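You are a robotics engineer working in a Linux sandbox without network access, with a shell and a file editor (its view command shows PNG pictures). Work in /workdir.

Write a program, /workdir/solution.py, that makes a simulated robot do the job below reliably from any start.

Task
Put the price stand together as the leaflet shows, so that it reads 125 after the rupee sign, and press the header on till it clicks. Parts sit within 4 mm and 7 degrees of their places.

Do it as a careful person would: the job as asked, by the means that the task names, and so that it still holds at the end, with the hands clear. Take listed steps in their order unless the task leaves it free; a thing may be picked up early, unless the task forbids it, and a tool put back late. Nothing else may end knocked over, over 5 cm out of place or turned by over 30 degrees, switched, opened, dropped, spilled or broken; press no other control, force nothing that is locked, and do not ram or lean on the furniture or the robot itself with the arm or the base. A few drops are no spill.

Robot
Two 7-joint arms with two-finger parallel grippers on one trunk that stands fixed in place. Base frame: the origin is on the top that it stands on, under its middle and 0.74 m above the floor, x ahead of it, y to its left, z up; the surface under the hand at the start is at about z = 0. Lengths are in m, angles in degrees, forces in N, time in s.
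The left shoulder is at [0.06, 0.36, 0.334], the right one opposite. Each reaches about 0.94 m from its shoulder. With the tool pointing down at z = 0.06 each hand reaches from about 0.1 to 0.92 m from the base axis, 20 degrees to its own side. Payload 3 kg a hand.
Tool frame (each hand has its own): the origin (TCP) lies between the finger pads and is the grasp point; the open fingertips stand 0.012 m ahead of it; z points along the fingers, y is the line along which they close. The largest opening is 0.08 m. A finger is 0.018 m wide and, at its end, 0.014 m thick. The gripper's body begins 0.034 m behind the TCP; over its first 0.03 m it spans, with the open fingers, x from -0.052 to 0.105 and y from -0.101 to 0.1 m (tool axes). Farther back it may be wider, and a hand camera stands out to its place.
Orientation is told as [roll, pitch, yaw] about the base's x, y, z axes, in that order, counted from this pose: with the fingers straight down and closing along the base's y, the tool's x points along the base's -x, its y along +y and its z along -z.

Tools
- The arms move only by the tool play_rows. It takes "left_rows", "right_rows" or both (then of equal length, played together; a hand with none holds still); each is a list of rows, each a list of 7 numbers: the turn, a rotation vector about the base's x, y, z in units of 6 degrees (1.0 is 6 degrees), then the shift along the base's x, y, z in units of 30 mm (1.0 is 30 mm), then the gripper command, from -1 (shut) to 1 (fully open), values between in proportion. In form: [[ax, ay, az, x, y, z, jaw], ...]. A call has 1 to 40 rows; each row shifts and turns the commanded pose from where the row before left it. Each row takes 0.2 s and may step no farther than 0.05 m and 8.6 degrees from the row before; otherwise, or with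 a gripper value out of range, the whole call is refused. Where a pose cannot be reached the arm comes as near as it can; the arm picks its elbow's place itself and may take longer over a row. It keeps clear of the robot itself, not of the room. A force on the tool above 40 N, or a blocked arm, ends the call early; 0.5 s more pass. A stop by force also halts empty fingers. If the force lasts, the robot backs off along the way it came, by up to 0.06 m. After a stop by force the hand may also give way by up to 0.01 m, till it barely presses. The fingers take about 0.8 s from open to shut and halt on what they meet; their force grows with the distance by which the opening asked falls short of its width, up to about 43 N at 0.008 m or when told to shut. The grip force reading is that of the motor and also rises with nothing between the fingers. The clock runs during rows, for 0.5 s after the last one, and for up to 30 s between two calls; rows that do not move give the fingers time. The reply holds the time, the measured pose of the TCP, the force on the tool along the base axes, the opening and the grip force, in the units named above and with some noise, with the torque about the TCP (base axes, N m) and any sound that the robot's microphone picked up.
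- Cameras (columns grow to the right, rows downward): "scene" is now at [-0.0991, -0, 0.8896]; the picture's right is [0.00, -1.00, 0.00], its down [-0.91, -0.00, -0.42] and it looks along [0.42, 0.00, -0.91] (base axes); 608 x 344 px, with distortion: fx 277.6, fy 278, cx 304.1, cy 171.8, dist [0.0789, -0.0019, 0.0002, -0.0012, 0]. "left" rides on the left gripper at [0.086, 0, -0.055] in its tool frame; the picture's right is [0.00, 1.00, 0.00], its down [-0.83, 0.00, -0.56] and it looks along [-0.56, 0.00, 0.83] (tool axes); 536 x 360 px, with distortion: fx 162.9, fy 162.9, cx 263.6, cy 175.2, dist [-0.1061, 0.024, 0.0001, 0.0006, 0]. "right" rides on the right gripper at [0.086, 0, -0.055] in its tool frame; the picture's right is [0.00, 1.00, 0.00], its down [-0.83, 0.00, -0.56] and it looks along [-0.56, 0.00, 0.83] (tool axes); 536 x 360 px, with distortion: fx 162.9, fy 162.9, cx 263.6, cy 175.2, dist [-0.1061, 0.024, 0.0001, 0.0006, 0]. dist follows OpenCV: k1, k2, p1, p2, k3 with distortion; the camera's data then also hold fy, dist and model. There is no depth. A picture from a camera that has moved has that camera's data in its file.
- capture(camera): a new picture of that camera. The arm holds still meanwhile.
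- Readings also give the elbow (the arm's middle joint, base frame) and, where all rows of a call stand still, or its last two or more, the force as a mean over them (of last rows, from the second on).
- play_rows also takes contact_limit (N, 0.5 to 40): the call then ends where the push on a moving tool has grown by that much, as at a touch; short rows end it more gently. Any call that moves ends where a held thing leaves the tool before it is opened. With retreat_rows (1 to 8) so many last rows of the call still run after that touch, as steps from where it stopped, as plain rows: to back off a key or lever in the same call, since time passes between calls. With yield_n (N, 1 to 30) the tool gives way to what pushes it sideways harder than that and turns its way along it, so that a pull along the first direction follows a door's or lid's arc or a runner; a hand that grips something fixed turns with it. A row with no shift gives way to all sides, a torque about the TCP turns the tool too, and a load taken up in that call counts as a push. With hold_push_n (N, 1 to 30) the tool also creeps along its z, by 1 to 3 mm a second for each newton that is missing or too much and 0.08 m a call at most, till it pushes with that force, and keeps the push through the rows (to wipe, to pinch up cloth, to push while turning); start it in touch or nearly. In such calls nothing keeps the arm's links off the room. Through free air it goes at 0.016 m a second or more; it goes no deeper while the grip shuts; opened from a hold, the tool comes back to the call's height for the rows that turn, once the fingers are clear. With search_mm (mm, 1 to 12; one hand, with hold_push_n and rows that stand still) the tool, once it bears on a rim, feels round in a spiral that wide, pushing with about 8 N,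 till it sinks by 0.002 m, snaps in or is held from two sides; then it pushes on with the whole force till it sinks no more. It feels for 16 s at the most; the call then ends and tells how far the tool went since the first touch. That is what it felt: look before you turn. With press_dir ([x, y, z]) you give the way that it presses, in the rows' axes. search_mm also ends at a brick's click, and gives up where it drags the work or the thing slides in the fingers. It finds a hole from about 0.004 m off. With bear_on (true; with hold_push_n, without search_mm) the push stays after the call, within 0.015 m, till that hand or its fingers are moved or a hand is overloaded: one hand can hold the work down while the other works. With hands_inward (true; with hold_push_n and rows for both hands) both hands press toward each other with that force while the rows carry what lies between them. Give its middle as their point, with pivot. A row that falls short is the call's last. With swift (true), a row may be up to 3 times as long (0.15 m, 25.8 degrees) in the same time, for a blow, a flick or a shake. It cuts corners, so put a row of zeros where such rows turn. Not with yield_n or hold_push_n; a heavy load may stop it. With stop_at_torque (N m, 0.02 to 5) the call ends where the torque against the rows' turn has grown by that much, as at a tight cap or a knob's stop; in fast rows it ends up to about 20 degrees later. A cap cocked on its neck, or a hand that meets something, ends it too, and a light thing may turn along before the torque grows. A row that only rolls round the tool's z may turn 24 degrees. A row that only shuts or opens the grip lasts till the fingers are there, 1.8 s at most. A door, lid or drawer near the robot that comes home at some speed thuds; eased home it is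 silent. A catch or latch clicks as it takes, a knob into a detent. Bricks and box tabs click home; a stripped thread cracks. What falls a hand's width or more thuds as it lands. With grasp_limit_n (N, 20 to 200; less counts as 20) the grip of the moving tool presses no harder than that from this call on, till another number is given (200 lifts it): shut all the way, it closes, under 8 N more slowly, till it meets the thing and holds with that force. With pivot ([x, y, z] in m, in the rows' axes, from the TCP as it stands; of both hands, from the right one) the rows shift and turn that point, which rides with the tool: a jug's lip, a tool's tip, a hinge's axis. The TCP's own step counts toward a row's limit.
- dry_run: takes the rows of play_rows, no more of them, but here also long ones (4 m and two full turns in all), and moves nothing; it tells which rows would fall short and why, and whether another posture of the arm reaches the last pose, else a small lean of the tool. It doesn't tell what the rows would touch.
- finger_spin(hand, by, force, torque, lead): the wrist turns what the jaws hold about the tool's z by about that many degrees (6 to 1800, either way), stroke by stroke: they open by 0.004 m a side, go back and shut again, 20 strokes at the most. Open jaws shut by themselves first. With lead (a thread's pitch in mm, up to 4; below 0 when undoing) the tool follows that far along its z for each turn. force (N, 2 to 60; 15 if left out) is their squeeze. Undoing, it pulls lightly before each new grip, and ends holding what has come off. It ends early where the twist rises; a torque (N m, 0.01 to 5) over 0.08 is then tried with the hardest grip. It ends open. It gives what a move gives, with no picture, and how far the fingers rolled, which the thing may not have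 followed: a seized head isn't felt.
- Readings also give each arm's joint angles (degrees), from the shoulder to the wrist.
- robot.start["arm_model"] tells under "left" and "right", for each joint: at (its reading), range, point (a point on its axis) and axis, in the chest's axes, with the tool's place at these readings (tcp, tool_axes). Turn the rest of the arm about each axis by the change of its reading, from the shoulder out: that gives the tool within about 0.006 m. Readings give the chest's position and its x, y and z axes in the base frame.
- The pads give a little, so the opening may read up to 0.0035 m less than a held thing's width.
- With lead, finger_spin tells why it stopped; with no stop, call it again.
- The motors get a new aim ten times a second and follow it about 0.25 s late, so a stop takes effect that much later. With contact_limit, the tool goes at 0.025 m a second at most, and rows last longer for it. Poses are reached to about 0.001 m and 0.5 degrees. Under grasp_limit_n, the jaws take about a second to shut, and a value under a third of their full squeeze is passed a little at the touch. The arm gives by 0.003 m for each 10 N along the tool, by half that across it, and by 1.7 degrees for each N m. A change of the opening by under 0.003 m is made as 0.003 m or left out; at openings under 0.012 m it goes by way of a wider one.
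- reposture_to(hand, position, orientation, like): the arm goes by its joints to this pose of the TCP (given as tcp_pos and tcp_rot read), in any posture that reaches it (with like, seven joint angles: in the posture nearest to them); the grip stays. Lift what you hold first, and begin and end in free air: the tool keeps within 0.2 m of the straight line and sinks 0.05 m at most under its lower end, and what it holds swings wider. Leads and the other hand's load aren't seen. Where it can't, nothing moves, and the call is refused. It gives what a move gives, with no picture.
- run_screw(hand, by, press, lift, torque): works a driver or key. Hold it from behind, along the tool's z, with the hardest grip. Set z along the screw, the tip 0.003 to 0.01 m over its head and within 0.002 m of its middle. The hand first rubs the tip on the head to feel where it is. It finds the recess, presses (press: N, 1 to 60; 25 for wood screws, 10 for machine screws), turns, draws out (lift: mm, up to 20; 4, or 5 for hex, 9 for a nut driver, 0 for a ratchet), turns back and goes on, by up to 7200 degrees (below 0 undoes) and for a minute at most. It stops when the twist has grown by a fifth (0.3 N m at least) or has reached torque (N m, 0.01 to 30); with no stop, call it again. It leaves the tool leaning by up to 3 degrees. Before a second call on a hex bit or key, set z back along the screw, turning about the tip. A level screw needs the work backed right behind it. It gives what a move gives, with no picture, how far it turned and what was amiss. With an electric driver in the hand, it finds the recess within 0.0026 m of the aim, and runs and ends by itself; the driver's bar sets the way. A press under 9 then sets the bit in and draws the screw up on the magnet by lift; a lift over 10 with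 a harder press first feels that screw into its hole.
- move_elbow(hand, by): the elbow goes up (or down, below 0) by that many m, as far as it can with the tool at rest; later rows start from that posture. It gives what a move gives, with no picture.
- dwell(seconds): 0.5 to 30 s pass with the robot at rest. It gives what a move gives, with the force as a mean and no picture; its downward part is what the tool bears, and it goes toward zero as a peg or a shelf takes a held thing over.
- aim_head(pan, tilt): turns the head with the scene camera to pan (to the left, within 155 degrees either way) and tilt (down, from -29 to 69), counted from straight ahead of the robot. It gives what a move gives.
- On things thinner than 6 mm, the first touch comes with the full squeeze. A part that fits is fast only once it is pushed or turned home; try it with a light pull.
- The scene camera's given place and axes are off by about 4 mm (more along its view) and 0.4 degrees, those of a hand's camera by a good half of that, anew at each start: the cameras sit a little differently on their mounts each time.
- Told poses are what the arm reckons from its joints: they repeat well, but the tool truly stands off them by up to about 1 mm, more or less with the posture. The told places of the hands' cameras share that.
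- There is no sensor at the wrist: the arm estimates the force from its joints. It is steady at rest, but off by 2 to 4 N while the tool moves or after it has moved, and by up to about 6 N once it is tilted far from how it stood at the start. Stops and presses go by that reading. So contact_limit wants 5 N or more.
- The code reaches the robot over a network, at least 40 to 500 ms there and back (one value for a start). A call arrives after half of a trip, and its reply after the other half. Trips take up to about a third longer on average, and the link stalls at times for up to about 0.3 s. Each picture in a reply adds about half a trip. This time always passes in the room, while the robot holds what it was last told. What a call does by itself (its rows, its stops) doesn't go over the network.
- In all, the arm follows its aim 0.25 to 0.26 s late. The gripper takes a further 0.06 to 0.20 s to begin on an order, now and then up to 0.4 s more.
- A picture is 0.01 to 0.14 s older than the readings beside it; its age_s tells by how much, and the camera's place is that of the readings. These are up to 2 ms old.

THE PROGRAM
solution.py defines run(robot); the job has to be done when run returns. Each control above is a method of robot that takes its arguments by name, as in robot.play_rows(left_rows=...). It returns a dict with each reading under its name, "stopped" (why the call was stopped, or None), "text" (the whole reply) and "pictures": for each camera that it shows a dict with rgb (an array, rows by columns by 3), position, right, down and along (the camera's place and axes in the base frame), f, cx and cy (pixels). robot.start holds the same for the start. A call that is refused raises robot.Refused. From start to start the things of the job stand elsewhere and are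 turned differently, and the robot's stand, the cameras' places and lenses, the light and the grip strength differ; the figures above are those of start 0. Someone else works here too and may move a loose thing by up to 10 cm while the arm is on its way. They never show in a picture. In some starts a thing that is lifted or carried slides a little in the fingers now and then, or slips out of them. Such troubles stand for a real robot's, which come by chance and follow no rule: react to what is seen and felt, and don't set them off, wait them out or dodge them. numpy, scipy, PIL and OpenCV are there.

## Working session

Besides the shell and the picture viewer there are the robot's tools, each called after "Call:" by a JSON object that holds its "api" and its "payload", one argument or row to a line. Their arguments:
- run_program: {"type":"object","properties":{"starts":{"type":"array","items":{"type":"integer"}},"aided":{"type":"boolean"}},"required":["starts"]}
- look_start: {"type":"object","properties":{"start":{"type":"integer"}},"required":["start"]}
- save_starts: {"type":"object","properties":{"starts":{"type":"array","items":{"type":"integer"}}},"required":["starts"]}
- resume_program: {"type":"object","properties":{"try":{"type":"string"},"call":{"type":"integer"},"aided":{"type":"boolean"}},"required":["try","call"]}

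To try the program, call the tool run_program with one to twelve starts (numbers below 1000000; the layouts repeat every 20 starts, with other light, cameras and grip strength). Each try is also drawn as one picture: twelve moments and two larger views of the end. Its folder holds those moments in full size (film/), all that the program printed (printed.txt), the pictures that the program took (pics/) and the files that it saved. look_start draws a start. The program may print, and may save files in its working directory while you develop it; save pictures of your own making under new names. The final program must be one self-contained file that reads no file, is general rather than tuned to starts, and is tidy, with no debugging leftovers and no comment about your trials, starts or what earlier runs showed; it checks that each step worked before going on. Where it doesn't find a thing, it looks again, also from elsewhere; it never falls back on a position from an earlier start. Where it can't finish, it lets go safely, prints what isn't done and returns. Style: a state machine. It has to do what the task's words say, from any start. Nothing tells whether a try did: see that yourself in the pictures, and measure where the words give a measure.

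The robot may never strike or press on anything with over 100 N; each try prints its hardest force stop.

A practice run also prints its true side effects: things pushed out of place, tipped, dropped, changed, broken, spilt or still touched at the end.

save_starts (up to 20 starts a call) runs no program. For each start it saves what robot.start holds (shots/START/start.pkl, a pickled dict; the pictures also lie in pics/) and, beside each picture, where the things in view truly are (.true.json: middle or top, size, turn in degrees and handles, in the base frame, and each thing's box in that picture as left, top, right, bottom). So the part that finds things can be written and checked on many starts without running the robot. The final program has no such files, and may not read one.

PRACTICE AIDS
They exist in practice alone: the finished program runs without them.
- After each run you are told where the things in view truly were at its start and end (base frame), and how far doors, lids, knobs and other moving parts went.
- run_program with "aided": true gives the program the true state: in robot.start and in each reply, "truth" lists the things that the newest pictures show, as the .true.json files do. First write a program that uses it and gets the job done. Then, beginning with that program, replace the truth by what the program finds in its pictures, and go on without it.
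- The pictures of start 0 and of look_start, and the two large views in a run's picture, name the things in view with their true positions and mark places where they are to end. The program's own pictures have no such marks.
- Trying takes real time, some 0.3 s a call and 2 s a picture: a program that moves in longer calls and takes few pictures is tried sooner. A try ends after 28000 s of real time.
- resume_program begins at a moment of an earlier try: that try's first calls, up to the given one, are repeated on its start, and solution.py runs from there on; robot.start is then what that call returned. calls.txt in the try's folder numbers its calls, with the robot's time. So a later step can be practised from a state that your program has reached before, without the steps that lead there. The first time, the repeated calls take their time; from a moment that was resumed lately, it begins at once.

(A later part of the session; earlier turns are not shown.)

```bash
cd /workdir; sed -n 1,505p dev/p5_job.py
```

```text
# ---------------------------------------------------------------- the job

ORDER = ["stem", "frame", "rupee", "1", "2", "5", "header"]
LOOK_OUTS = [[(0.30, 0.02, 0), (0.32, 0.13, 45), (0.30, 0.03, 90), (0.30, 0.11, 150)],   # x, y across, yaw
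             [(0.40, 0.25, 90), (0.28, 0.18, 60), (0.24, -0.02, 60)],
             [(0.38, 0.0, 0), (0.38, 0.05, 130), (0.34, 0.24, 120)]]
# Aims that are tried in turn at a rim: along the fingers' closing line, which is seen best, and across it.
AIMS = [(0.0, 0.0)] + sorted(itertools.product(span(1.2 * MM, 0.6 * MM), span(2.1 * MM, 0.7 * MM)),
                             key=lambda aim: np.hypot(1.6 * aim[0], aim[1]))
SHIFTS = [pose(yaw=angle)[:3, 0] * length for length in (0.016, 0.029, 0.042, 0.06, 0.08, 0.10)
          for angle in range(0, 360, 30)]
# Searches in turn: how far a fallen part is thought to have got, and where the hand circles, from where it fell.
SEARCHES = [(0.07, (0, 0, 0)), (0.035, (0.02, 0.02, 0)), (0.14, (0, -0.1, 0)), (0.15, (0, 0.1, 0))]
MOST_SHIFT = 0.043      # how far a holder may be slid in all
NO_WAY = 6.0            # the cost of a step for which there is no grip
LEANS = range(-32, 33, 8)


def top_grips(height, offsets):
    """Grips from above across a thing's depth, in its own axes, each with its cost."""
    return [(hand_pose((0, offset, height), yaw, lean), abs(offset) / (max(offsets) or 1))
            for yaw, offset, lean in itertools.product((90, -90), offsets, LEANS)]


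def side_grips(heights, tips):
    """Grips across a lying part's width, with the fingertips so far past its middle; the first are the best."""
    return [(pose(yaw=yaw) @ hand_pose((tip - 0.012, 0, height), 0, 90 + lean) @ pose(yaw=roll),
             abs(lean) / 32 + 50 * abs(height - heights[0]) + 150 * (tips[0] - tip) + roll / 250)
            for yaw, roll, height, tip, lean in itertools.product((0, 180), (0, 180), heights, tips, LEANS)]


def height_grips(height, offsets, tips):
    """Grips across a lying part's height, off its middle to leave room for the other hand."""
    return [(pose(yaw=yaw) @ hand_pose((tip - 0.012, end * offset, height / 2), 0, 90) @ pose(yaw=roll),
             20 * abs(offset - offsets[0]) + 150 * (tips[0] - tip))
            for yaw, roll, end, offset, tip in itertools.product((0, 180), (90, -90), (1, -1), offsets, tips)]


class Kind:
    """How a thing may be gripped; for a part also where it goes, how deep it enters and how hard it is pushed."""

    def __init__(self, thickness, grips, turns=(0,), carrier=None, seat=(0, 0, 0), depth=0.0, pushes=(), spare=0.02):
        self.thickness, self.opening, self.grips, self.turns = thickness, thickness + spare, grips, turns
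        self.carrier, self.seat, self.depth, self.pushes = carrier, pose(seat), depth, pushes

    def place(self):
        return self.carrier.pose() @ self.seat


TILE_GRIPS = top_grips(0.066, (0, 0.008, -0.008))
FOOT = Kind(0.0336, top_grips(0.038, (0,)), (0, 90))
LYING = {"stem": Kind(0.020, side_grips((0.03, 0.02, 0.04, 0.012), (0.004, 0.0, -0.004)), (0, 90), spare=0.012),
         "frame": Kind(0.030, side_grips((0.008, 0.004), (0.006, 0.0, -0.006)), spare=0.012),
         "header": Kind(0.07, height_grips(0.07, (0.074, 0.058, 0.042), (0.004, 0.002, -0.0005)), spare=0.01)}
LYING.update(dict.fromkeys(POCKETS, Kind(0.0437, side_grips((0.022, 0.012, 0.032), (0.005, 0.0005, -0.0015)),
                                         spare=0.012)))


class Plan:
    """A grip in the part's own axes, with the part counted as turned so much at its holder and in its seat."""

    def __init__(self, grip, turn_from, turn_to, cost):
        self.grip, self.turn_from, self.turn_to, self.cost = grip, pose(yaw=turn_from), pose(yaw=turn_to), cost

    def above(self, thing, height, aside=0.0):
        """The hand's pose this far over the grip, and to the side along its closing line."""
        tool = thing.pose() @ self.turn_from @ self.grip
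        up = np.cross(tool[:3, 1], np.cross((0, 0, 1), tool[:3, 1]))
        return shifted(tool, height * up / norm(up) + aside * tool[:3, 1])


class Job:
    def __init__(self, robot):
        self.robot = robot
        self.arm, self.idle = Arm(robot, "left"), Arm(robot, "right")
        self.roots = self.foot, self.board, self.rack = make_foot(), make_board(), make_rack()
        self.parts = {part.name: part for part in (make_stem(), make_frame(), make_header())}
        for name, part in self.parts.items():
            part.put(self.board, pose(BOARD_SEATS[name]), ON_RIB if name == "header" else IN_HOLDER)
        self.tiles = [make_tile("tile") for _ in RACK_SEATS]
        for tile, seat in zip(self.tiles, RACK_SEATS):
            tile.put(self.rack, pose(seat), IN_HOLDER)
        stem, frame, header = self.parts.values()
        self.bodies = [*self.roots, stem, frame, header, *self.tiles]
        self.homes = {body: (body.parent, body.seat, body.play) for body in self.bodies}
        self.kinds = {
            "stem": Kind(0.020, top_grips(0.073, (0,)), (0, 90, 180, 270), self.foot, (0, 0, 0.0142), 0.0318, (20, 30)),
            "frame": Kind(0.014, top_grips(0.068, (0, 0.0482, -0.0482)), (0,), stem, (0, 0, 0.0648), 0.0202, (20, 30)),
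            "header": Kind(0.004, top_grips(0.050, (0, 0.02, -0.02, 0.04, -0.04)), (0, 180), frame, (0, 0, 0.078),
                           0.020, (25, 32, 39))}
        for name, across in POCKETS.items():
            self.kinds[name] = Kind(0.005, TILE_GRIPS, (0,), frame, (0, across, 0.028), 0.050, (9, 14))
        self.todo = list(ORDER)
        self.aims = list(AIMS)
        self.views = []
        self.plan = self.way = self.gripped = self.arranged_for = self.last_seen = self.taken_up = None
        self.other_hand = []        # its shapes, while it holds a part out
        self.leaflet = []           # its shape and pose, once a search has shown it
        self.pressed_home = False
        self.counts = {}
        self.slid = {root: np.zeros(3) for root in self.roots}
        self.dead_ends = set()      # (arm, kind) for which no grip was in reach
        self.failed_grips = []      # (arm, pose) to which the hand did not get down

    @property
    def part(self):
        return self.parts[self.todo[0]]

    @property
    def kind(self):
        return self.kinds[self.todo[0]]

    def count(self, what, most):
        """Count a repeat within the present step, and give up after too many."""
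        key = len(self.todo), what
        self.counts[key] = self.counts.get(key, 0) + 1
        if self.counts[key] > most:
            raise Trouble(f"{what} did not succeed")
        return self.counts[key]

    def scene(self):
        return [body for body in self.bodies if body.known()] + self.other_hand

    def family(self, root):
        return [body for body in self.scene() if root in body.chain()]

    def load(self):
        return [body for body in self.scene() if body.held()]

    def tiles_read(self):
        return all(name in self.parts for name in POCKETS)

    def source(self):
        """The thing on the table that is needed next, besides the foot."""
        return self.part.chain()[-1] if self.tiles_read() else self.rack

    def astray(self):
        return self.source() not in self.roots

    def travel(self):
        return OFFER + 0.16 if self.other_hand else TRAVEL

    def over_seat(self, height, aside=0.0, across=0.0):
        """The hand's pose that has the held part this high over its seat."""
        return self.kind.place() @ self.plan.turn_to @ pose((aside, across, height)) @ inv(self.part.in_parent())

    def height_over_seat(self):
        return (inv(self.kind.place()) @ self.part.pose())[2, 3]

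    # ---- room for the hand

    def fixtures(self):
        return [(MAST, pose())] + [(ARM_BASE, pose(arm.shoulder * (1, 1, 0))) for arm in (self.arm, self.idle)]

    def obstacles(self):
        """What matters only beside a fallen part: the studs on the parts holder, and the leaflet."""
        if not (self.todo and self.astray()) or self.load():
            return []
        return ([(RIB_AND_PEG, self.board.pose())] if self.board.known() else []) + self.leaflet

    def back_line(self):
        """The least x at which the leaflet may stand, behind the foot and the holders."""
        return np.median([root.pose()[0, 3] for root in self.roots if root.known()]) + 0.1

    def room(self, tool, opening=None, skip=()):
        """The gap between the hand at this pose, with what it holds, and everything else."""
        fingers = make_fingers(self.arm.width if opening is None else opening)
        movers = [(HAND, tool), (fingers, tool)] + [(body, body.pose(tool)) for body in self.load()]
        others = [(body, body.pose()) for body in self.scene() if not body.held() and body not in skip]
        others += [(MAST, pose()), (TABLE_TOP, pose())] + self.obstacles()
        return min(gap(*mover, *other) for mover in movers for other in others)

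    def open_above(self, tool, opening):
        """Whether the hand can come straight down to the fallen part: under the frame it has room, but no way in."""
        return all(self.room(shifted(tool, (0, 0, height)), opening, [self.part]) > 0.002
                   for height in (0.025, 0.05, 0.08, 0.11))

    def base_room(self, tool):
        """How far the gripper's body stays from the axes of both arms' bases."""
        rim = carry(tool, [(x, y, z) for x in (-0.035, 0.035) for y in (-0.1, -0.05, 0, 0.05, 0.1)
                           for z in (-0.04, -0.1)] + [(0.105, 0, -0.06)])
        return min(norm(rim[:, :2] - arm.shoulder[:2], axis=1).min() for arm in (self.arm, self.idle))

    def fits(self, tool):
        """Whether hand and wrist stay off the arms' bases, and off the wall and its sill behind the leaflet."""
        farthest = carry(tool, corners(np.vstack([HAND.boxes, WRIST.boxes])))[..., 0].max()
        return self.base_room(tool) > 0.065 and farthest < self.back_line() + 0.25

    def clear_of(self, tool):
        """The same pose, raised till the hand has room."""
        while self.room(tool) < 0.007 and tool[2, 3] < self.travel():
            tool = shifted(tool, (0, 0, 0.005))
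        return tool

    def off_shoulders(self, tool):
        while self.base_room(tool) < 0.14:
            tool = shifted(tool, (0.01, 0, 0))
        return tool

    def gate(self, tool):
        """The pose at travel height from which the hand comes down to this one, clear of the shoulders."""
        return self.off_shoulders(raised(tool, self.travel()))

    def rise(self):
        if self.arm.pose[2, 3] < self.travel() - 0.01:
            clear = self.clear_of(shifted(self.arm.pose, (0, 0, 0.025)))
            self.arm.go(clear, self.gate(clear))
        self.arm.lift_elbow()

    def home_in(self, goal, tip, within):
        """Small steps land at random: repeat them till a point of the tool is over its place. False if it cannot be."""
        for step in range(12):
            miss = difference(self.arm.pose @ pose(tip), goal @ pose(tip))
            if norm(miss[:2]) < within and abs(miss[2]) < 2.5 * MM and norm(miss[3:]) < (0.35 + 0.02 * step) * DEG:
                break
            if step and norm(miss[:3]) > 5 * MM:
                return False
            within *= 1.06
            share = 1.0 if norm(miss[:2]) > 1.2 * MM else 0.75
            turn = miss[3:] * (norm(miss[3:]) > 0.25 * DEG)
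            change = np.r_[share * miss[:2], miss[2] + 1.5 * MM * (step % 2), turn]
            if not self.arm.move(advanced(self.arm.pose @ pose(tip), change) @ inv(pose(tip)), step=0.003,
                                 contact_limit=6):
                return False
        return True

    # ---- looking

    def snap(self):
        return View(self.arm, self.robot.capture(camera=self.arm.side)["pictures"][self.arm.side])

    def look(self, *places):
        """Take a picture from each of these poses, or from where the hand is."""
        for place in places or [None]:
            if place is not None:
                self.arm.go(place)
            self.views.append(self.snap())
            if self.load():
                self.follow_slide()

    def note_grip(self, astray):
        """See how the part lies in the fingers before it is lifted."""
        part = self.part
        self.views, part.play = [self.snap()], LOOSELY_KNOWN if astray else JUST_GRIPPED
        fit(self.views, [part], self.scene(), (6, 4, 2.5, 1.5))
        self.gripped = part.in_parent()
        part.put(self.arm, self.gripped, LOOSELY_KNOWN if astray else IN_FINGERS, part.pivot[:3, 3])

    def follow_slide(self):
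        """See whether the held part has sunk between the pads; if so, the older views no longer hold."""
        part, view, scene = self.part, self.views[-1], self.scene()
        off_centre, loose = abs(part.pivot[1, 3]) > 0.012, part.play is LOOSELY_KNOWN
        start, rolls = part.in_parent() if loose else self.gripped, span(20, 1.0) if off_centre else (0.0,)
        scores, seats = scan(view, part, scene, start, np.arange(-2, 34, 0.5) * MM, rolls)
        moves = np.array([unlikeness(part.in_parent(), seat) for seat in seats])
        if scores.max() > scores[moves <= max(moves.min(), 1.5 * MM)].max() + 0.06:
            seat = seats[scores.argmax()]
            part.put(self.arm, seat, LOOSELY_KNOWN if off_centre or loose else IN_FINGERS, inv(seat)[:3, 3])
            self.views = [view]

    def locate(self, root):
        """Find a thing in the present views: where it was, or else, if it stands on the table, anywhere."""
        scene = [body for body in self.bodies if body.known() or root in body.chain()] + self.other_hand

        def attempt(place, reaches=(6, 4, 2.5, 1.5)):
            return trial(self.views, root, scene, place, root.play, reaches)

        if self.other_hand and root is self.part:
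            return self.locate_held_out()
        quality, place = attempt(root.pose(), (2.5, 1.5)) if root.known() else (0, None)
        if quality < 0.88 and root.known():
            quality, place = max((quality, place), attempt(root.pose()), key=lambda result: result[0])
        if root not in self.roots:
            if quality >= root.least_support:
                root.put(None, place, ASTRAY, root.middle[:3, 3])
            return quality >= root.least_support
        if quality < 0.75:
            middle = heading(root.pose()) if root.known() else (-7 if root is self.foot else 0)
            others = [body.pose()[:3, 3] for body in self.roots if body is not root and body.known()]
            places = likely_places(self.views, root, middle + np.arange(-45, 46, 3), self.load())
            trials = [attempt(place) for place in places
                      if all(norm(place[:3, 3] - other) > 0.06 for other in others)]
            quality, place = max(trials + [(quality, place)], key=lambda result: result[0])
        if quality >= 0.7:
            root.put(None, pose((*place[:2, 3], 0), heading(place)), ON_TABLE)
        return quality >= 0.7

    def locate_held_out(self):
        """The part in the other hand may have drooped or sunk between the pads."""
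        part, in_hand, fits = self.part, self.taken_up[2], []
        for droop, depth in itertools.product(span(18, 6), span(3.5, 3.5)):
            start = self.idle.pose @ pose((0, 0, depth * MM), pitch=droop) @ in_hand
            quality, place = trial(self.views, part, self.scene(), start, HELD_OUT, (3, 2, 1.5))
            fits.append((quality - abs(droop) / 150 - abs(depth) / 100, place))
        quality, place = max(fits + [(part.least_support, self.idle.pose @ in_hand)], key=lambda result: result[0])
        part.put(None, place, HELD_OUT, part.middle[:3, 3])
        return True

    def track(self, *roots):
        """Bring these things, with all that they carry, and the held part up to date."""
        for root in roots:
            if not self.locate(root):
                return False
            if self.arm.mount_doubt[0, 0] > (1.5 * MM) ** 2:       # this camera's first use
                fit(self.views, [root], self.scene(), (6, 4, 2.5, 1.5))
        fit(self.views, sum((self.family(root) for root in roots), self.load()), self.scene())
        return True

    def still_there(self, root):
        """Track a thing. False if it is not found, or if it has been moved."""
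        before = root.pose()
        return self.track(root) and distance(before, root.pose()) < 0.01

    def circle(self, at):
        """Poses all round a point, with the camera turned toward it, high enough for the way between them too."""
        leaflet, tools = pose((self.back_line(), at[1], 0), pitch=LEAFLET_LEAN), []

        def clear(tool):
            while min(gap(shape, tool, LEAFLET, leaflet) for shape in (HAND, make_fingers(0.08))) < 0.01:
                tool = shifted(tool, (0, 0, 0.01))
            return self.clear_of(tool)

        for turn in (70, 20, -30, -80, -130):
            tool = pose((*at[:2], 0), self.arm.bearing(at) + self.arm.sign * turn) @ hand_pose((-0.03, 0, 0.17), 0)
            tool = clear(self.off_shoulders(tool))
            if self.arm.strain(tool) < 1 and self.arm.can_follow(self.gate((tools + [tool])[0]), *tools, tool):
                tools.append(tool)
        for k, (start, end) in enumerate(zip(tools[:-1], tools[1:])):
            between = [advanced(start, share * difference(start, end)) for share in np.linspace(0.1, 0.9, 9)]
            lift = max(clear(tool)[2, 3] - tool[2, 3] for tool in between)
            tools[k:k + 2] = raised(tools[k], start[2, 3] + lift), shifted(end, (0, 0, lift))
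        return tools

    def face_view(self, tiles):
        """A pose that the arm can reach from which the fronts of all these tiles show well."""
        faces = np.array([tile.pose() @ pose((0, 0, 0.03)) for tile in tiles])
        middle = pose(faces[:, :3, 3].mean(0), heading(faces[0]))
        choices = []
        for yaw, back, side, height in itertools.product(range(-90, 91, 30), (0.0, 0.03, 0.06, 0.09, 0.12),
                                                         (0.0, 0.05, 0.1), (0.1, 0.13, 0.16, 0.2)):
            tool = middle @ hand_pose((-back, -np.sign(yaw) * side, height), yaw)
            camera = tool @ self.arm.told_mount
            rays = faces[:, :3, 3] - camera[:3, 3]
            local = rays @ camera[:3, :3]
            framed = (np.abs(local[:, 0]) < 1.3 * local[:, 2]) & (np.abs(local[:, 1] / local[:, 2] + 0.33) < 0.57)
            if framed.all() and self.arm.strain(tool) < 1 and self.base_room(tool) > 0.1:
                choices.append((-((rays @ middle[:3, 0]) / norm(rays, axis=1) ** 2).min(), tool))
        roomy = (tool for _, tool in sorted(choices, key=lambda choice: choice[0]) if self.room(tool) > 0.02)
        return next((tool for tool in itertools.islice(roomy, 12) if self.arm.can_follow(self.gate(tool), tool)), None)

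    def signs_on(self, tiles):
        """Look at these tiles from the front: their scores for each sign, or None if they cannot be seen."""
        tool = self.face_view(tiles)
        if tool is None:
            return None
        self.views = []
        self.look(self.gate(tool), tool)
        found = self.track(tiles[0].chain()[-1])
        scores = np.array([read_sign(self.views, tile, self.scene()) for tile in tiles])
        self.rise()
        return scores * found

    # ---- planning

    def failed(self, arm, tool):
        return any(other is arm and unlikeness(tool, goal) < 0.005 for other, goal in self.failed_grips)

    def plans(self, arm, thing, kind, seating=True, most_strain=1.02):
        """The grips with which an arm might take a thing, and seat it too, the easiest first."""
        found, opening, lying = [], kind.opening, kind in LYING.values()
        for turn, (grip, grip_cost) in itertools.product((0, 90) if 90 in kind.turns else (0,), kind.grips):
            pick = thing.pose() @ pose(yaw=turn) @ grip
            if tilt(pick) > 45 or arm.strain(pick) > most_strain or not self.fits(pick) or self.failed(arm, pick):
                continue
            for turn_to in kind.turns if seating and not lying else (0,):
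                place = arm.offering(grip)[0] if lying else kind.place() @ pose(yaw=turn_to) @ grip if seating else pick
                swing = abs(arm.wrist_turn(pick) - arm.wrist_turn(place)) * (not lying)
                stops = [pick] if lying else [pick, place]
                strain = max(max(arm.strain(tool), arm.strain(self.gate(tool))) for tool in stops)
                cramp = max(0.0, 0.115 - min(self.base_room(pick), self.base_room(place)))
                cost = (grip_cost + max(tilt(pick), tilt(place)) / 16 + swing / 150
                        + 6 * max(0.0, strain - 0.85) + 60 * cramp)
                if strain <= most_strain and swing <= 165:
                    found.append((Plan(grip, turn, turn_to, cost), pick, place))
        return (plan for plan, pick, place in sorted(found, key=lambda entry: entry[0].cost)
                if gap(HAND, plan.grip, thing, pose()) > 0.002
                and gap(make_fingers(opening), plan.grip, thing, pose()) > 0
                and self.room(pick, opening, [thing]) > (0.0005 if lying or self.idle.laden else 0.004)
                and self.room(place, opening, [thing] + self.other_hand) > 0.0005
                and (not lying or self.open_above(pick, opening) and self.can_pass(arm, plan.grip, kind.thickness)))

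    def hold_out(self, tool, in_hand, opening):
        """Count the part as standing in the other hand, which has this pose."""
        self.part.put(None, tool @ in_hand, ASTRAY, self.part.middle[:3, 3])
        self.other_hand = [make_hand(), make_fingers(opening)]
        for shape in self.other_hand:
            shape.put(None, tool, ASTRAY)

    def can_pass(self, giver, grip, opening):
        """Whether the other arm would find a grip on the part that this one holds out."""
        with unchanged([self, self.part]):
            self.hold_out(giver.offering(grip)[1], pose((0, 0, -0.005)) @ inv(grip), opening)
            return self.least_cost(self.idle if giver is self.arm else self.arm, self.part, self.kind) < NO_WAY

    def least_cost(self, arm, thing, kind, **limits):
        best = next(self.plans(arm, thing, kind, **limits), None)
        return min(best.cost, NO_WAY - 1) if best else NO_WAY

    def first_in_reach(self, thing, kind, shift=None):
        """The easiest grip that the arm can follow through a shift, to the other hand or to the part's seat."""
        for plan in itertools.islice(self.plans(self.arm, thing, kind, shift is None), 14):
            pick = plan.above(thing, 0)
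            above = shifted(pick, (0, 0, 0.045))
            margin = [shifted(pick, (-0.003, side, -0.002)) for side in (-0.003, 0.003)]
            if shift is not None:
                onward = [shifted(pick, shift), shifted(above, shift)]
                if self.room(onward[0], kind.opening, self.family(thing.chain()[-1])) < 0.004:
                    continue
            elif kind in LYING.values():
                onward = [above, self.gate(above), *self.arm.offering(plan.grip)]
            elif self.other_hand:
                onward = [above]
            else:
                place = kind.place() @ plan.turn_to @ plan.grip
                onward = [above, self.gate(above), self.gate(place), shifted(place, (0, 0, 0.06)), place]
            if self.arm.can_follow(self.gate(above), above, *margin, *onward):
                return plan
        return None

    def outlook(self, names):
        """The cost of each of these steps in turn for the better arm, with some reach to spare."""
        costs = []
        with unchanged(self.bodies):
            for name in names:
                part, kind = self.parts[name], self.kinds[name]
                if part.known() and part.parent is not None:
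                    costs.append(min(self.least_cost(arm, part, kind, most_strain=0.98)
                                     for arm in (self.arm, self.idle)))
                part.put(kind.carrier, kind.seat, IN_SOCKET)
        return np.array(costs)

    def rated_shifts(self, root, names):
        """The ways to move a thing over the table, each with the costs of these steps afterwards, the best first."""
        others = [(body, body.pose()) for body in self.roots if body is not root and body.known()]
        others += self.fixtures()
        deepest = max(root.pose()[0, 3], self.back_line() - 0.055)
        rated = []
        for shift in SHIFTS:
            place, far = shifted(root.pose(), shift), norm(self.slid[root] + shift) > MOST_SHIFT
            allowed = place[0, 3] <= deepest if root is self.foot else not far
            if allowed and all(gap(root, shifted(root.pose(), share * shift), *other)
                               >= min(0.008, gap(root, root.pose(), *other)) for other in others for share in (0.5, 1)):
                with unchanged([root]):
                    root.put(None, place, ON_TABLE)
                    costs = self.outlook(names)
                rated.append((costs.sum() + 20 * norm(shift) + far, costs, shift))
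        return [entry[1:] for entry in sorted(rated, key=lambda entry: entry[0])]

    def ways_out(self):
        """Free ways to drag the fallen part, first those after which it is easiest to grip and has most room."""
        part, kind, start, rated = self.part, LYING[self.todo[0]], self.part.pose(), []
        others = self.fixtures() + self.obstacles() + [(body, body.pose()) for body in self.scene() if body is not part]
        for angle, length in itertools.product(range(0, 360, 30), (0.014, 0.027, 0.05, 0.09)):
            shift = length * pose(yaw=heading(self.homes[part][0].pose()) + angle)[:3, 0]
            gaps = np.array([[gap(part, shifted(start, share * shift), *other) for other in others]
                             for share in (0, 0.1, 0.3, 0.6, 1)])
            if (gaps >= np.where(gaps[0] < 0.002, gaps[0] - 0.005, 0.001)).all():
                with unchanged([part]):
                    part.put(None, shifted(start, shift), ASTRAY)
                    plan = self.first_in_reach(part, kind)
                    cost = min(plan.cost if plan else NO_WAY, 2 + self.least_cost(self.idle, part, kind))
                rated.append((cost + np.exp(-gaps[-1] / 0.04).sum(), shift))
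        return [shift for _, shift in sorted(rated, key=lambda entry: entry[0])]

    def touches(self):
        """Poses in which the shut fingers stand on the fallen part, each with its cost."""
        part = self.part
        size = np.ptp(corners(part.hull), axis=(0, 1))
        across, along = np.diag(size)[np.argsort(size)[1:]]
        for ahead, aside in itertools.product((0, 0.38, -0.38), (0, 0.3, -0.3)):
            over = carry(part.pose() @ part.middle, ahead * along + aside * across) + (0, 0, 0.2)
            drop = cast(over, np.array([(0, 0, -1.0)]), [(part.pose(), part.hull)])[0][0]
            for yaw, lean in itertools.product(range(0, 360, 15), span(30, 15)) if np.isfinite(drop) else ():
                tool = hand_pose(over - (0, 0, drop), yaw, lean) @ pose((-0.008 * np.sign(lean), 0, -0.012))
                yield tool, (abs(ahead) + abs(aside)) / 20 + abs(lean) / 2000

    def ways_to_drag(self):
        """Start and end poses for a drag of the fallen part, first those well clear of the arms."""
        def free(tool):
            return min(self.base_room(tool @ pose((0, 0, -back))) for back in (0, 0.12))

        def usable(tool):
            return (free(tool) > 0.075 and self.arm.strain(tool) < 1 and self.fits(tool)
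                    and self.room(tool, 0, [self.part]) > 0.002 and self.open_above(tool, 0))

        starts = [(tool, cost) for tool, cost in self.touches() if usable(tool)]
        rated = [(0.02 * rank + cost - min(free(start), free(shifted(start, shift)), 0.14), start, shift)
                 for (rank, shift), (start, cost) in itertools.product(enumerate(self.ways_out()[:8]), starts)]
        return ((start, shifted(start, shift)) for _, start, shift in sorted(rated, key=lambda entry: entry[0])
                if all(usable(shifted(start, share * shift)) for share in (1, 0.5)))

    # ---- gripping and pushing

    def look_down(self, thing, kind, plan):
        """Come down toward a grip, looking on the way. False if the thing is not where it was."""
```

```bash
cd /workdir; sed -n 505,990p dev/p5_job.py; cat dev/p2_arm.py
```

```text
        """Come down toward a grip, looking on the way. False if the thing is not where it was."""
        root = thing.chain()[-1]
        self.arm.set_opening(max(0.06, kind.thickness + 0.026))
        self.views = []
        self.look(self.gate(plan.above(thing, 0.045)))
        if root in self.roots and not self.still_there(root):
            return False
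        aside = max((0.03, -0.03), key=lambda aside: self.base_room(plan.above(thing, 0.06, aside)))
        self.look(self.clear_of(plan.above(thing, 0.06, aside)), self.clear_of(plan.above(thing, 0.035)))
        if not self.still_there(root):
            return False
        return bool(self.other_hand) or support(self.views[-2:], thing, self.scene()) >= thing.least_support

    def take_hold(self, thing, kind, plan):
        """Come down on a thing and grip it. False if it was not there to be gripped."""
        if not self.look_down(thing, kind, plan):
            return False
        self.arm.grip(kind.opening)
        goal = plan.above(thing, 0)
        if kind in LYING.values():      # along the fingers, till their tips touch what the part lies on
            far, near, beyond = (goal @ pose((0, 0, ahead)) for ahead in (-0.027, -0.005, 0.005))
            if self.arm.move(far, near, step=0.005, contact_limit=8):
                self.arm.move(beyond, step=0.001, contact_limit=6)
            down = self.arm.pose[2, 3] < goal[2, 3] + 0.0035
        else:
            down = self.arm.move(goal, step=0.005, contact_limit=8) and self.home_in(goal, (0, 0, 0), 0.6 * MM)
        if not down:
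            self.failed_grips.append((self.arm, goal))
            self.arm.go(shifted(self.arm.pose, (0, 0, 0.04)), step=0.01)
            return False
        self.arm.grip(0)
        if abs(self.arm.width - kind.thickness) > 0.003:
            self.let_go(kind)
            return False
        return True

    def count_as_held(self):
        """The pads have centred the part between them; along them it lies as it was seen."""
        seen = inv(self.plan.above(self.part, 0)) @ self.arm.pose
        grip = self.plan.grip @ nudge(difference(pose(), seen) * (1, 0, 1, 0, 1, 0))
        self.gripped = inv(grip)
        self.part.put(self.arm, self.gripped, IN_FINGERS, grip[:3, 3])
        self.arm.laden, self.pressed_home = True, False

    def let_go(self, kind):
        self.arm.laden = False
        self.arm.grip(kind.opening - 0.004)
        self.arm.go(shifted(self.arm.pose, (0, 0, 0.04)), step=0.01)

    def shift_thing(self, root, shift):
        """Carry the bare foot by its socket, or drag a holder by a part that stands in it. False if out of reach."""
        handles = [root] if root is self.foot else [part for part in self.family(root) if part is not root]
        lift = np.array([0, 0, 0.012 if root is self.foot else 0.0])
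        handles.sort(key=lambda part: abs(np.cross(difference(root.pose(), part.pose())[:3], shift)[2]))
        for handle in handles:
            kind = FOOT if handle is root else self.kinds["1" if handle in self.tiles else handle.name]
            plan = self.first_in_reach(handle, kind, shift)
            if plan:
                if self.take_hold(handle, kind, plan):
                    start = self.arm.pose
                    if self.arm.move(shifted(start, lift), step=0.002):
                        self.arm.move(shifted(self.arm.pose, shift), step=0.002, contact_limit=15)
                        self.arm.move(shifted(self.arm.pose, -1.1 * lift), step=0.002)
                    moved = difference(start, self.arm.pose)[:3] * (1, 1, 0)
                    root.put(None, shifted(root.pose(), moved), ON_TABLE)
                    self.slid[root] = self.slid[root] + moved
                    self.dead_ends.clear()
                    self.let_go(kind)
                return True
        return False

    def push_down(self, stages, force):
        """Along the seat's axis, by stages of (length, step), till the force has grown by so much."""
        down, rows = -self.kind.place()[:3, 2], []
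        for length, step in stages:
            count = max(1, int(np.ceil(length / step)))
            rows += [self.arm.row(np.r_[down * max(length, 0) / count, 0, 0, 0])] * count
        self.arm.play(rows, contact_limit=force)

    def draw_out(self):
        """Lift the held part along the seat's axis till it is well over the rim."""
        length = self.kind.depth + 0.02 - self.height_over_seat()
        self.arm.go(shifted(self.arm.pose, length * self.kind.place()[:3, 2]), step=0.005)

    # ---- the states; each returns the next

    def begin(self):
        self.arm.draw_in()
        self.idle.park()
        self.arm.reach_in()
        return self.survey

    def swap_arms(self):
        self.count("changing hands", 12)
        self.rise()
        self.arm.park()
        self.arm, self.idle = self.idle, self.arm
        self.arm.reach_in()
        return self.survey

    def survey(self):
        """Find the foot and the holder that is needed next, from further look-outs if need be."""
        self.count("looking round", 20)
        self.rise()
        needed = [self.foot] + ([] if self.load() or self.astray() else [self.source()])
        if not self.load():
            self.arm.set_opening(0.08)
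        self.views = []
        across = -self.arm.sign
        for look_outs in LOOK_OUTS:
            self.look(*[hand_pose((x, 0.03 + across * y, TRAVEL + 0.02), across * yaw) for x, y, yaw in look_outs])
            if self.track(*needed):
                for root in self.roots:
                    if not root.known():
                        self.locate(root)
                return self.carry if self.load() else self.choose
        if self.load():
            raise Trouble("the foot was not found")
        return self.swap_arms

    def read_tiles(self):
        """Tell the tiles in the holder apart."""
        self.count("reading the tiles", 4)
        scores = self.signs_on(self.tiles)
        if scores is None:
            return self.swap_arms
        names = {list(SIGNS)[sign]: self.tiles[row] for row, sign in zip(*linear_sum_assignment(-scores))
                 if scores[row, sign] > 0.6}
        if any(name not in names for name in POCKETS):
            return self.survey
        for name, tile in names.items():
            tile.name = name
        self.parts.update(names)
        return self.choose

    def arrange(self):
        """Move the bare foot if some part could not be brought to it where it stands."""
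        blocked = (self.outlook(ORDER) == NO_WAY).sum() if self.todo == ORDER else 0
        if blocked and self.count("placing the foot", 12) < 7:
            shifts = [shift for costs, shift in self.rated_shifts(self.foot, ORDER)
                      if (costs == NO_WAY).sum() < blocked]
            if shifts:
                moved = any(self.shift_thing(self.foot, shift) for shift in shifts[:3])
                return self.survey if moved else self.swap_arms
        self.arranged_for = self.foot.pose()
        return self.choose

    def choose(self):
        """Settle on an arm and a grip for the next part."""
        if not self.tiles_read():
            return self.read_tiles
        if self.arranged_for is None or distance(self.arranged_for, self.foot.pose()) > 0.01:
            return self.arrange
        if not self.source().known():
            return self.search if self.astray() else self.swap_arms
        self.count("planning", 24)
        self.rise()
        ways = [(self.kind, self.pick)] + [(LYING[self.todo[0]], self.take_up)] * self.astray()
        for kind, state in ways:
            own, other = (NO_WAY if (arm, kind) in self.dead_ends else self.least_cost(arm, self.part, kind)
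                          for arm in (self.arm, self.idle))
            if other < NO_WAY and (own == NO_WAY or other + 1.2 < own):
                return self.swap_arms
            self.plan = self.first_in_reach(self.part, kind) if own < NO_WAY else None
            if self.plan:
                self.way = kind
                return state
            self.dead_ends.add((self.arm, kind))
            if other < NO_WAY:
                return self.swap_arms
        return self.drag if self.astray() else self.make_room

    def make_room(self):
        """Slide the holder a little, to where an arm can take the next part."""
        self.count("making room", 6)
        holder, name = self.source(), self.todo[0]
        for_other_arm = []
        for _, shift in self.rated_shifts(holder, [name])[:12]:
            with unchanged([holder]):
                holder.put(None, shifted(holder.pose(), 0.85 * shift), ON_TABLE)
                helps = self.first_in_reach(self.part, self.kind) is not None
                if self.least_cost(self.idle, self.part, self.kind) < NO_WAY:
                    for_other_arm.append(shift)
            if helps and self.shift_thing(holder, shift):
                return self.survey
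        if not for_other_arm:
            raise Trouble("no arm can reach the next part")
        return self.survey if self.idle.parked and self.shift_thing(holder, for_other_arm[0]) else self.swap_arms

    def pick(self):
        """Grip the part from above: in its holder, where it has landed or, to press it again, in its seat."""
        attempt, astray = self.count("picking up", 8), self.astray()
        seated = self.part.parent is self.kind.carrier
        if not self.take_hold(self.part, self.kind, self.plan):
            return self.search if astray or (attempt % 2 == 0 and not seated) else self.survey
        self.count_as_held()
        if seated:
            return self.press
        self.note_grip(astray)
        self.arm.go(shifted(self.arm.pose, (0, 0, 0.025)), step=0.005)
        return self.carry

    def carry(self):
        self.rise()
        seated = self.over_seat(0)
        if not self.arm.can_follow(self.gate(seated), seated):
            return self.put_back
        self.arm.go(self.gate(seated), step=0.025)
        self.views = []
        self.look()
        return self.align if self.still_there(self.foot) else self.survey

    def align(self):
        """Look at the part and its seat together: from both sides, then from just over the rim."""
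        self.count("lining up", 2 * len(AIMS))
        mouth = self.kind.depth
        for height, aside in ((0.03, 0.03), (0.022, -0.03)):
            self.look(self.clear_of(self.over_seat(mouth + height, aside)))
            if not self.still_there(self.foot):
                return self.survey
        self.arm.go(self.clear_of(self.over_seat(mouth + 0.022)))
        free = self.arm.move(self.over_seat(mouth + 0.007), step=0.004, contact_limit=6)
        self.look()
        if not self.still_there(self.foot):
            return self.survey
        if free and len(self.views) >= 3:
            return self.insert
        self.draw_out()
        return self.align

    def insert(self):
        """Feed the part in gently. If it lands on the rim, look again and try the next aim."""
        mouth, attempt = self.kind.depth, self.count("fitting the part", len(AIMS))
        goal = self.over_seat(mouth + 0.003, *self.aims[attempt - 1])
        self.arm.sounds.clear()
        if self.home_in(goal, self.part.in_parent()[:3, 3], 0.25 * MM):
            self.push_down([(0.008, 0.001), (mouth - 0.008, 0.003), (0.009, 0.001)], 6)
        if self.todo[0] == "stem" and abs(self.height_over_seat() - mouth) < 0.004:
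            self.arm.play([self.arm.row(np.zeros(6))] * 3, hold_push_n=10, search_mm=3, press_dir=[0, 0, -1])
        if self.height_over_seat() > 2.5 * MM:
            self.views = []
            self.look()
        if self.height_over_seat() < mouth - 0.005:
            if attempt > 2:         # the next part is likely to be seen with the same error
                self.aims.insert(1, self.aims.pop(attempt - 1))
            return self.press
        self.draw_out()
        return self.align

    def press(self):
        """Push the part home: the header till it clicks, the others till they stand on the floor of their seats."""
        clips = self.todo[0] == "header"

        def home():
            if clips:
                return any("snap" in sound or "click" in sound for sound in self.arm.sounds)
            return self.height_over_seat() < 2.5 * MM

        for k, force in enumerate(self.kind.pushes):
            if not home() or (k == 0 and self.part not in self.tiles):
                self.push_down([(max(self.height_over_seat(), 0) + 0.004 + 0.0005 * force, 0.001)], force)
        self.pressed_home = home() or (clips and self.height_over_seat() < 1.0 * MM)
        if self.pressed_home:
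            if clips:
                print("The header has clicked" if home() else "The header is fully down, but no click was heard")
            return self.release
        self.draw_out()
        self.views = []
        return self.align

    def release(self):
        self.let_go(self.kind)
        return self.check

    def check(self):
        """See that the part sits in its place."""
        part, kind = self.part, self.kind
        part.put(kind.carrier, kind.seat, IN_POCKET if part in self.tiles else IN_SOCKET)
        self.arm.set_opening(0.07)
        start, front = self.arm.pose, kind.place()[:3, 0]
        self.views = []
        self.look(*[self.clear_of(shifted(start, aside * front)) for aside in (0.035, -0.04)])
        if not self.track(self.foot):
            self.look(self.gate(start))
            if not self.track(self.foot):
                raise Trouble("the stand is no longer in view")
        rises = np.arange(-2, kind.depth / MM + 5, 0.5) * MM
        scores = sum(scan(view, part, self.scene(), kind.seat, -rises)[0] for view in self.views) / len(self.views)
        rise = rises[np.argmax(scores + 0.08 * (rises < 1.5 * MM))]
        part.put(kind.carrier, kind.seat @ pose((0, 0, rise * (rise > 2.5 * MM))), part.play)
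        self.track(self.foot)
        single = [[view] for view in self.views if self.pressed_home]       # if it was felt home, one view will do
        if all(support(views, part, self.scene()) < part.least_support for views in [self.views] + single):
            return self.search
        if rise > 2.5 * MM or not self.pressed_home:
            self.plan.turn_from = self.plan.turn_to
            return self.pick
        self.todo.pop(0)
        self.dead_ends, self.failed_grips = set(), []
        return self.choose if self.todo else self.finish

    def lost(self):
        """The part has left the fingers: it may have sunk into its seat, or else it has fallen."""
        print(f"Slipped out of the fingers: {self.todo[0]}")
        self.count("holding on to the part", 4)
        place = self.part.pose()
        self.part.put(None, place, ASTRAY)
        self.let_go(self.kind)
        return self.check if norm((inv(self.kind.place()) @ place)[:2, 3]) < 0.004 else self.search

    def search(self):
        """Look all round for a part that has fallen or is not where it should be."""
< truncated lines 313-328 >
...elf.roots:
            if root.known() and norm(difference(root.pose(), self.last_seen)[:2]) < 0.2:
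                self.track(root)
        leaflet = find_leaflet(self.views, self.scene(), self.back_line())
        if leaflet is not None:
            self.leaflet = [(LEAFLET, leaflet)]
        part.put(*self.homes[part])
        at_home = trial(self.views, part, self.scene(), part.seat, part.play, (2, 1.5))[0] if part.known() else 0
        if at_home < 0.8:
            part.put(None, None, ASTRAY)
            quality, place = find_fallen(self.views, part, self.scene(), self.last_seen, scatter)
            if at_home > max(part.least_support + 0.12, quality - 0.12):
                part.put(*self.homes[part])
            elif quality > part.least_support + 0.15:
                part.put(None, place, ASTRAY, part.middle[:3, 3])
        return self.choose

    def drag(self):
        """The fallen part cannot be gripped where it lies: press the shut fingers on it and draw it out."""
        self.count("dragging the fallen part", 10)
        self.rise()
        part, paths = self.part, itertools.islice(self.ways_to_drag(), 80)
        path = next((path for path in paths if self.arm.can_follow(self.gate(path[0]), *path)), None)
        if path is None:
            self.dead_ends.add((self.arm, "drag"))
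            return self.clear_away if (self.idle, "drag") in self.dead_ends else self.swap_arms
        plan, shift = Plan(inv(part.pose()) @ path[0], 0, 0, 0), difference(*path)[:3]
        if self.look_down(part, self.kind, plan):
            self.arm.grip(0)
            self.arm.move(plan.above(part, 0.012), step=0.005, contact_limit=8)
            if not self.arm.move(plan.above(part, -0.012), step=0.001, contact_limit=6):
                self.arm.move(*[self.arm.pose] * 6, shifted(self.arm.pose, shift), step=0.003, hold_push_n=8,
                              press_dir=[0, 0, -1], contact_limit=20)
                part.put(None, shifted(part.pose(), shift), ASTRAY)
                self.counts.pop((len(self.todo), "finding the part"), None)
            self.arm.go(shifted(self.arm.pose, (0, 0, 0.04)), step=0.01)
        return self.search

    def clear_away(self):
        """Slide the holder away from the fallen part, to give the hand room."""
        attempt, holder = self.count("making room by the fallen part", 3), self.homes[self.part][0]
        shifts = sorted((shift for _, shift in self.rated_shifts(holder, [])),
                        key=lambda shift: -distance(shifted(holder.pose(), shift), self.part.pose()))
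        if any(self.shift_thing(holder, shift) for shift in shifts[:4]):
            return self.search
        if attempt > 1:
            raise Trouble("the fallen part is out of reach")
        return self.swap_arms

    def take_up(self):
        """Grip the lying part from the side and hold it out, upright, to the other hand."""
        attempt = self.count("taking up the fallen part", 6)
        if not self.take_hold(self.part, LYING[self.todo[0]], self.plan):
            return self.search if attempt % 2 else self.drag
        self.count_as_held()
        self.taken_up = self.arm.pose, self.plan.grip, self.gripped
        self.arm.go(shifted(self.arm.pose, (0, 0, 0.025)), step=0.005)
        self.rise()
        self.arm.draw_in()
        self.arm.go(*self.arm.offering(self.plan.grip))
        self.hold_out(self.arm.pose, self.gripped, self.arm.width)
        self.arm, self.idle = self.idle, self.arm
        self.arm.unpark()
        self.rise()
        return self.take_over

    def take_over(self):
        """Take the part from the other hand. A tile that lay on its face may turn out to be upside down."""
        part, (picked_at, grip, gripped) = self.part, self.taken_up
        if part in self.tiles and grip[0, 2] < 0:
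            scores = self.signs_on([part])
            if scores is not None and scores[0, list(SIGNS).index(part.name)] < 0.6:
                self.taken_up = picked_at, grip, gripped @ part.middle @ pose(roll=180) @ inv(part.middle)
                return self.lay_back
        self.plan = self.first_in_reach(part, self.kind)
        if not (self.plan and any(self.take_hold(part, self.kind, self.plan) for _ in range(2))):
            return self.lay_back
        self.count_as_held()
        self.idle.laden, self.other_hand = False, []
        self.idle.grip(self.idle.width + 0.02)
        self.idle.go(self.idle.pose @ pose((0, 0, -0.09)), step=0.015)
        self.idle.go(self.idle.offering(grip)[0])
        self.idle.park()
        self.note_grip(True)
        return self.carry

    def lay_back(self):
        """The hand that holds the part out lays it down where it took it."""
        picked_at, grip, gripped = self.taken_up
        self.rise()
        self.arm.park()
        self.arm, self.idle, self.other_hand = self.idle, self.arm, []
        self.part.put(self.arm, gripped, IN_FINGERS)
        self.arm.go(self.arm.offering(grip)[0], self.gate(picked_at), shifted(picked_at, (0, 0, 0.025)))
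        self.arm.move(picked_at, step=0.003, contact_limit=6)
        self.part.put(None, self.part.pose(), ASTRAY, self.part.middle[:3, 3])
        self.let_go(LYING[self.todo[0]])
        return self.choose

    def back_off(self):
        self.count("getting clear", 3)
        if self.way and self.astray() and not self.load():
            self.dead_ends.add((self.arm, self.way))
        self.arm.move(shifted(self.arm.pose, (0, 0, 0.03)), step=0.01)
        return self.lay_back if self.other_hand else self.survey

    def put_back(self):
        """Stand the held part back in its holder."""
        holder, seat, play = self.homes[self.part]
        tools = [holder.pose() @ seat @ self.plan.turn_from @ pose((*aim, 0)) @ inv(self.part.in_parent())
                 for aim in AIMS[:9]]
        self.rise()
        self.arm.go(self.gate(tools[0]))
        for tool in tools:
            self.arm.go(shifted(tool, (0, 0, 0.03)))
            self.arm.move(shifted(tool, (0, 0, -0.003)), step=0.003, contact_limit=6)
            if self.arm.pose[2, 3] < tool[2, 3] + 0.003:
                break
        self.part.put(holder, seat, play)
        self.let_go(self.kind)
        return self.survey

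    def give_up(self):
        if self.other_hand:
            self.lay_back()
        elif self.load():
            self.put_back()
        self.rise()

    def finish(self):
        """Read the stand from the front, and leave it with the hands clear."""
        self.rise()
        scores = self.signs_on([self.parts[name] for name in POCKETS])
        signs = [list(SIGNS)[row.argmax()] if row.max() > 0.5 else "?" for row in ([] if scores is None else scores)]
        print("Done:" if signs == list(POCKETS) else "Put together, but not confirmed:", "the stand reads", *signs)
        self.arm.park()


def run(robot):
    job = Job(robot)
    state, failed = job.begin, False
    while state:
        try:
            state = state()
        except (Slipped, Bumped, Trouble, robot.Refused) as trouble:
            if failed or not job.todo:
                return
            if isinstance(trouble, Slipped):
                state = job.lost
            elif isinstance(trouble, Bumped):
                print(f"The arm was stopped: {trouble}")
                state = job.back_off
            else:
                print(f"Not done: {', '.join(job.todo)} ({trouble})")
                state, failed = job.give_up, True
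# ---------------------------------------------------------------- the arms

TRAVEL = 0.30       # height of the TCP between places
OFFER = 0.37        # height at which one hand holds a part out to the other
MOUNT_SPREAD = spread(2.5, 2.5, 4.0, 0.3, 0.3, 0.3)


class Trouble(Exception):
    """The job cannot go on."""


class Bumped(Exception):
    """The arm was stopped where nothing should have been in its way."""


class Slipped(Exception):
    """The part has left the fingers."""


def camera_pose(picture):
    matrix = pose(picture["position"])
    axes = np.array([picture["right"], picture["down"], picture["along"]]).T
    matrix[:3, :3] = Rotation.from_matrix(axes).as_matrix()
    return matrix


class Arm:
    """One arm with its gripper and its camera."""

    def __init__(self, robot, side):
        self.robot, self.side = robot, side
        self.sign = 1 if side == "left" else -1
        self.shoulder = np.add(robot.start["chest position"], robot.start["arm_model"][side]["point"][1])
        self.sounds = []
        self.note(robot.start)
        self.jaw = 1.0
        self.parked = self.laden = False
        self.told_mount = inv(self.pose) @ camera_pose(robot.start["pictures"][side])
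        self.mount_error = np.zeros(6)
        self.mount_doubt = np.diag(MOUNT_SPREAD ** 2)

    def note(self, reply):
        roll, pitch, yaw = reply[self.side + "_tcp_rot"]
        self.pose = pose(reply[self.side + "_tcp_pos"], yaw, pitch, roll) @ FINGERS_DOWN
        self.width = reply[self.side + "_width"]
        self.elbow = np.array(reply[self.side + "_elbow"])
        self.stopped = reply["stopped"]
        self.sounds += [line for line in reply["text"].splitlines() if line.startswith("heard")]

    def row(self, change):
        return [float(v) for v in np.r_[change[3:] / (6 * DEG), change[:3] / 0.03, self.jaw]]

    def rows_through(self, goals, step, turn):
        """Rows along straight lines through these poses, no longer than step and turn."""
        rows, start = [], self.pose
        for goal in goals:
            stops, swing = [start, goal], self.wound(goal) - self.wound(start)
            if abs(swing) > 150:        # the short way round may lead past the wrist's stop
                stops.insert(1, advanced(start, np.r_[difference(start, goal)[:3], 0, 0, swing * DEG] / 2))
            for change in map(difference, stops, stops[1:]):
                count = int(np.ceil(max(norm(change[:3]) / step, norm(change[3:]) / (turn * DEG), 1e-3)))
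                rows += [self.row(change / count)] * count
            start = goal
        return rows

    def play(self, rows, **options):
        """False if the arm was stopped."""
        for first in range(0, len(rows), 40):
            self.note(self.robot.play_rows(**{self.side + "_rows": rows[first:first + 40]}, **options))
            if self.laden and (self.width < 0.002 or "left the tool" in str(self.stopped)):
                raise Slipped()
            if self.stopped:
                return False
        return True

    def move(self, *goals, step=0.035, turn=7.0, **options):
        """Go through these poses. False if the arm was stopped."""
        return self.play(self.rows_through(goals, step, turn), **options)

    def go(self, *goals, **options):
        """Go through free air."""
        if not self.move(*goals, **options):
            raise Bumped(self.stopped)

    def can_follow(self, *goals):
        rows = self.rows_through(goals, 0.05, 15.0)
        if len(rows) > 40:
            rows = self.rows_through(goals, 0.15, 40.0)
        try:
            return "every row is in reach" in self.robot.dry_run(**{self.side + "_rows": rows})["text"]
        except self.robot.Refused:
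            return False

    def set_opening(self, width):
        self.jaw = float(np.clip(width / 0.04 - 1, -1, 1))

    def grip(self, width):
        self.set_opening(width)
        for _ in range(2):
            if self.play([self.row(np.zeros(6))]):
                break

    def bearing(self, at):
        return np.degrees(np.arctan2(at[1] - self.shoulder[1], at[0] - self.shoulder[0]))

    def wrist_turn(self, tool):
        """About where the last joint stands with the elbow up."""
        return self.sign * wrap(heading(tool @ FINGERS_DOWN) - self.bearing(tool[:3, 3]))

    def wound(self, tool):
        """The hand's heading as the sum of the turns of shoulder and wrist."""
        return self.bearing(tool[:3, 3]) + self.sign * self.wrist_turn(tool)

    def strain(self, tool):
        """0 for a pose in the middle of the arm's range, 1 and more where it cannot be held."""
        flange = tool[:3, 3] - 0.207 * tool[:3, 2] - self.shoulder
        outward = flange - tool[:3, 2] * (flange @ tool[:3, 2])
        stretch = norm(flange - 0.088 * outward / norm(outward))
        return max(abs(stretch - 0.468) / 0.235, abs(self.wrist_turn(tool) + 20) / 130)

    def station(self, bearing, radius, height):
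        """The hand's pose with the wrist straight; a positive bearing is to the arm's own side."""
        return pose((*self.shoulder[:2], height), self.sign * bearing) @ hand_pose((radius, 0, 0), 0)

    def swing(self, bearing, radius, height):
        """Turn the whole arm about its shoulder, with the elbow up."""
        like = [-bearing, -36 + 230 * (radius - 0.36), 0, 140, 0, 65, 0]
        position, orientation = self.station(bearing, radius, height)[:3, 3].tolist(), [0, 0, self.sign * bearing]
        self.note(self.robot.reposture_to(hand=self.side, position=position, orientation=orientation, like=like))
        if self.stopped:
            raise Bumped(self.stopped)

    def lift_elbow(self):
        """Near its limits the arm lets the elbow sink sideways; from there it would swing wide."""
        sideways = pose(yaw=self.bearing(self.pose[:3, 3]))[:3, 1]
        if abs((self.elbow - self.shoulder) @ sideways) > 0.15:
            with contextlib.suppress(self.robot.Refused):
                self.note(self.robot.move_elbow(hand=self.side, by=0.3))

    def draw_in(self):
        """Up and toward the shoulder, away from whatever stands behind the work."""
        self.lift_elbow()
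        outward = self.pose[:3, 3] - self.shoulder
        outward[2] = 0
        high = shifted(raised(self.pose, 0.38), -0.02 * outward / norm(outward))
        near = shifted(high, -(norm(outward) - 0.40) * outward / norm(outward))
        self.go(high, near)

    def park(self):
        if not self.parked:
            self.draw_in()
            self.go(self.station(0, 0.38, 0.4), self.station(40, 0.38, 0.4))
            self.swing(70, 0.36, 0.38)
            self.swing(134, 0.46, 0.33)
            self.parked = True

    def unpark(self):
        for bearing in (65, 0) if self.parked else ():
            self.swing(bearing, 0.36, 0.38)
        self.parked = False

    def reach_in(self):
        """Bring the hand over the work."""
        self.unpark()
        self.swing(-55, 0.42, 0.36)

    def offering(self, grip):
        """For a part with this grip on its side: a pose ahead of the shoulder, and one that holds it out."""
        turn = pose(yaw=-np.degrees(np.arctan2(grip[1, 2], grip[0, 2]))) @ shifted(grip, -grip[:3, 3])
        across, slant = (60, 35) if abs(grip[2, 1]) > 0.5 else (90, 0)      # the wrist cannot roll all round
        return (pose((0.42, 0.36 * self.sign, OFFER), -across * self.sign, 90) @ turn,
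                pose((0.40, 0.04 * self.sign, OFFER), -across * self.sign, slant) @ turn)
```

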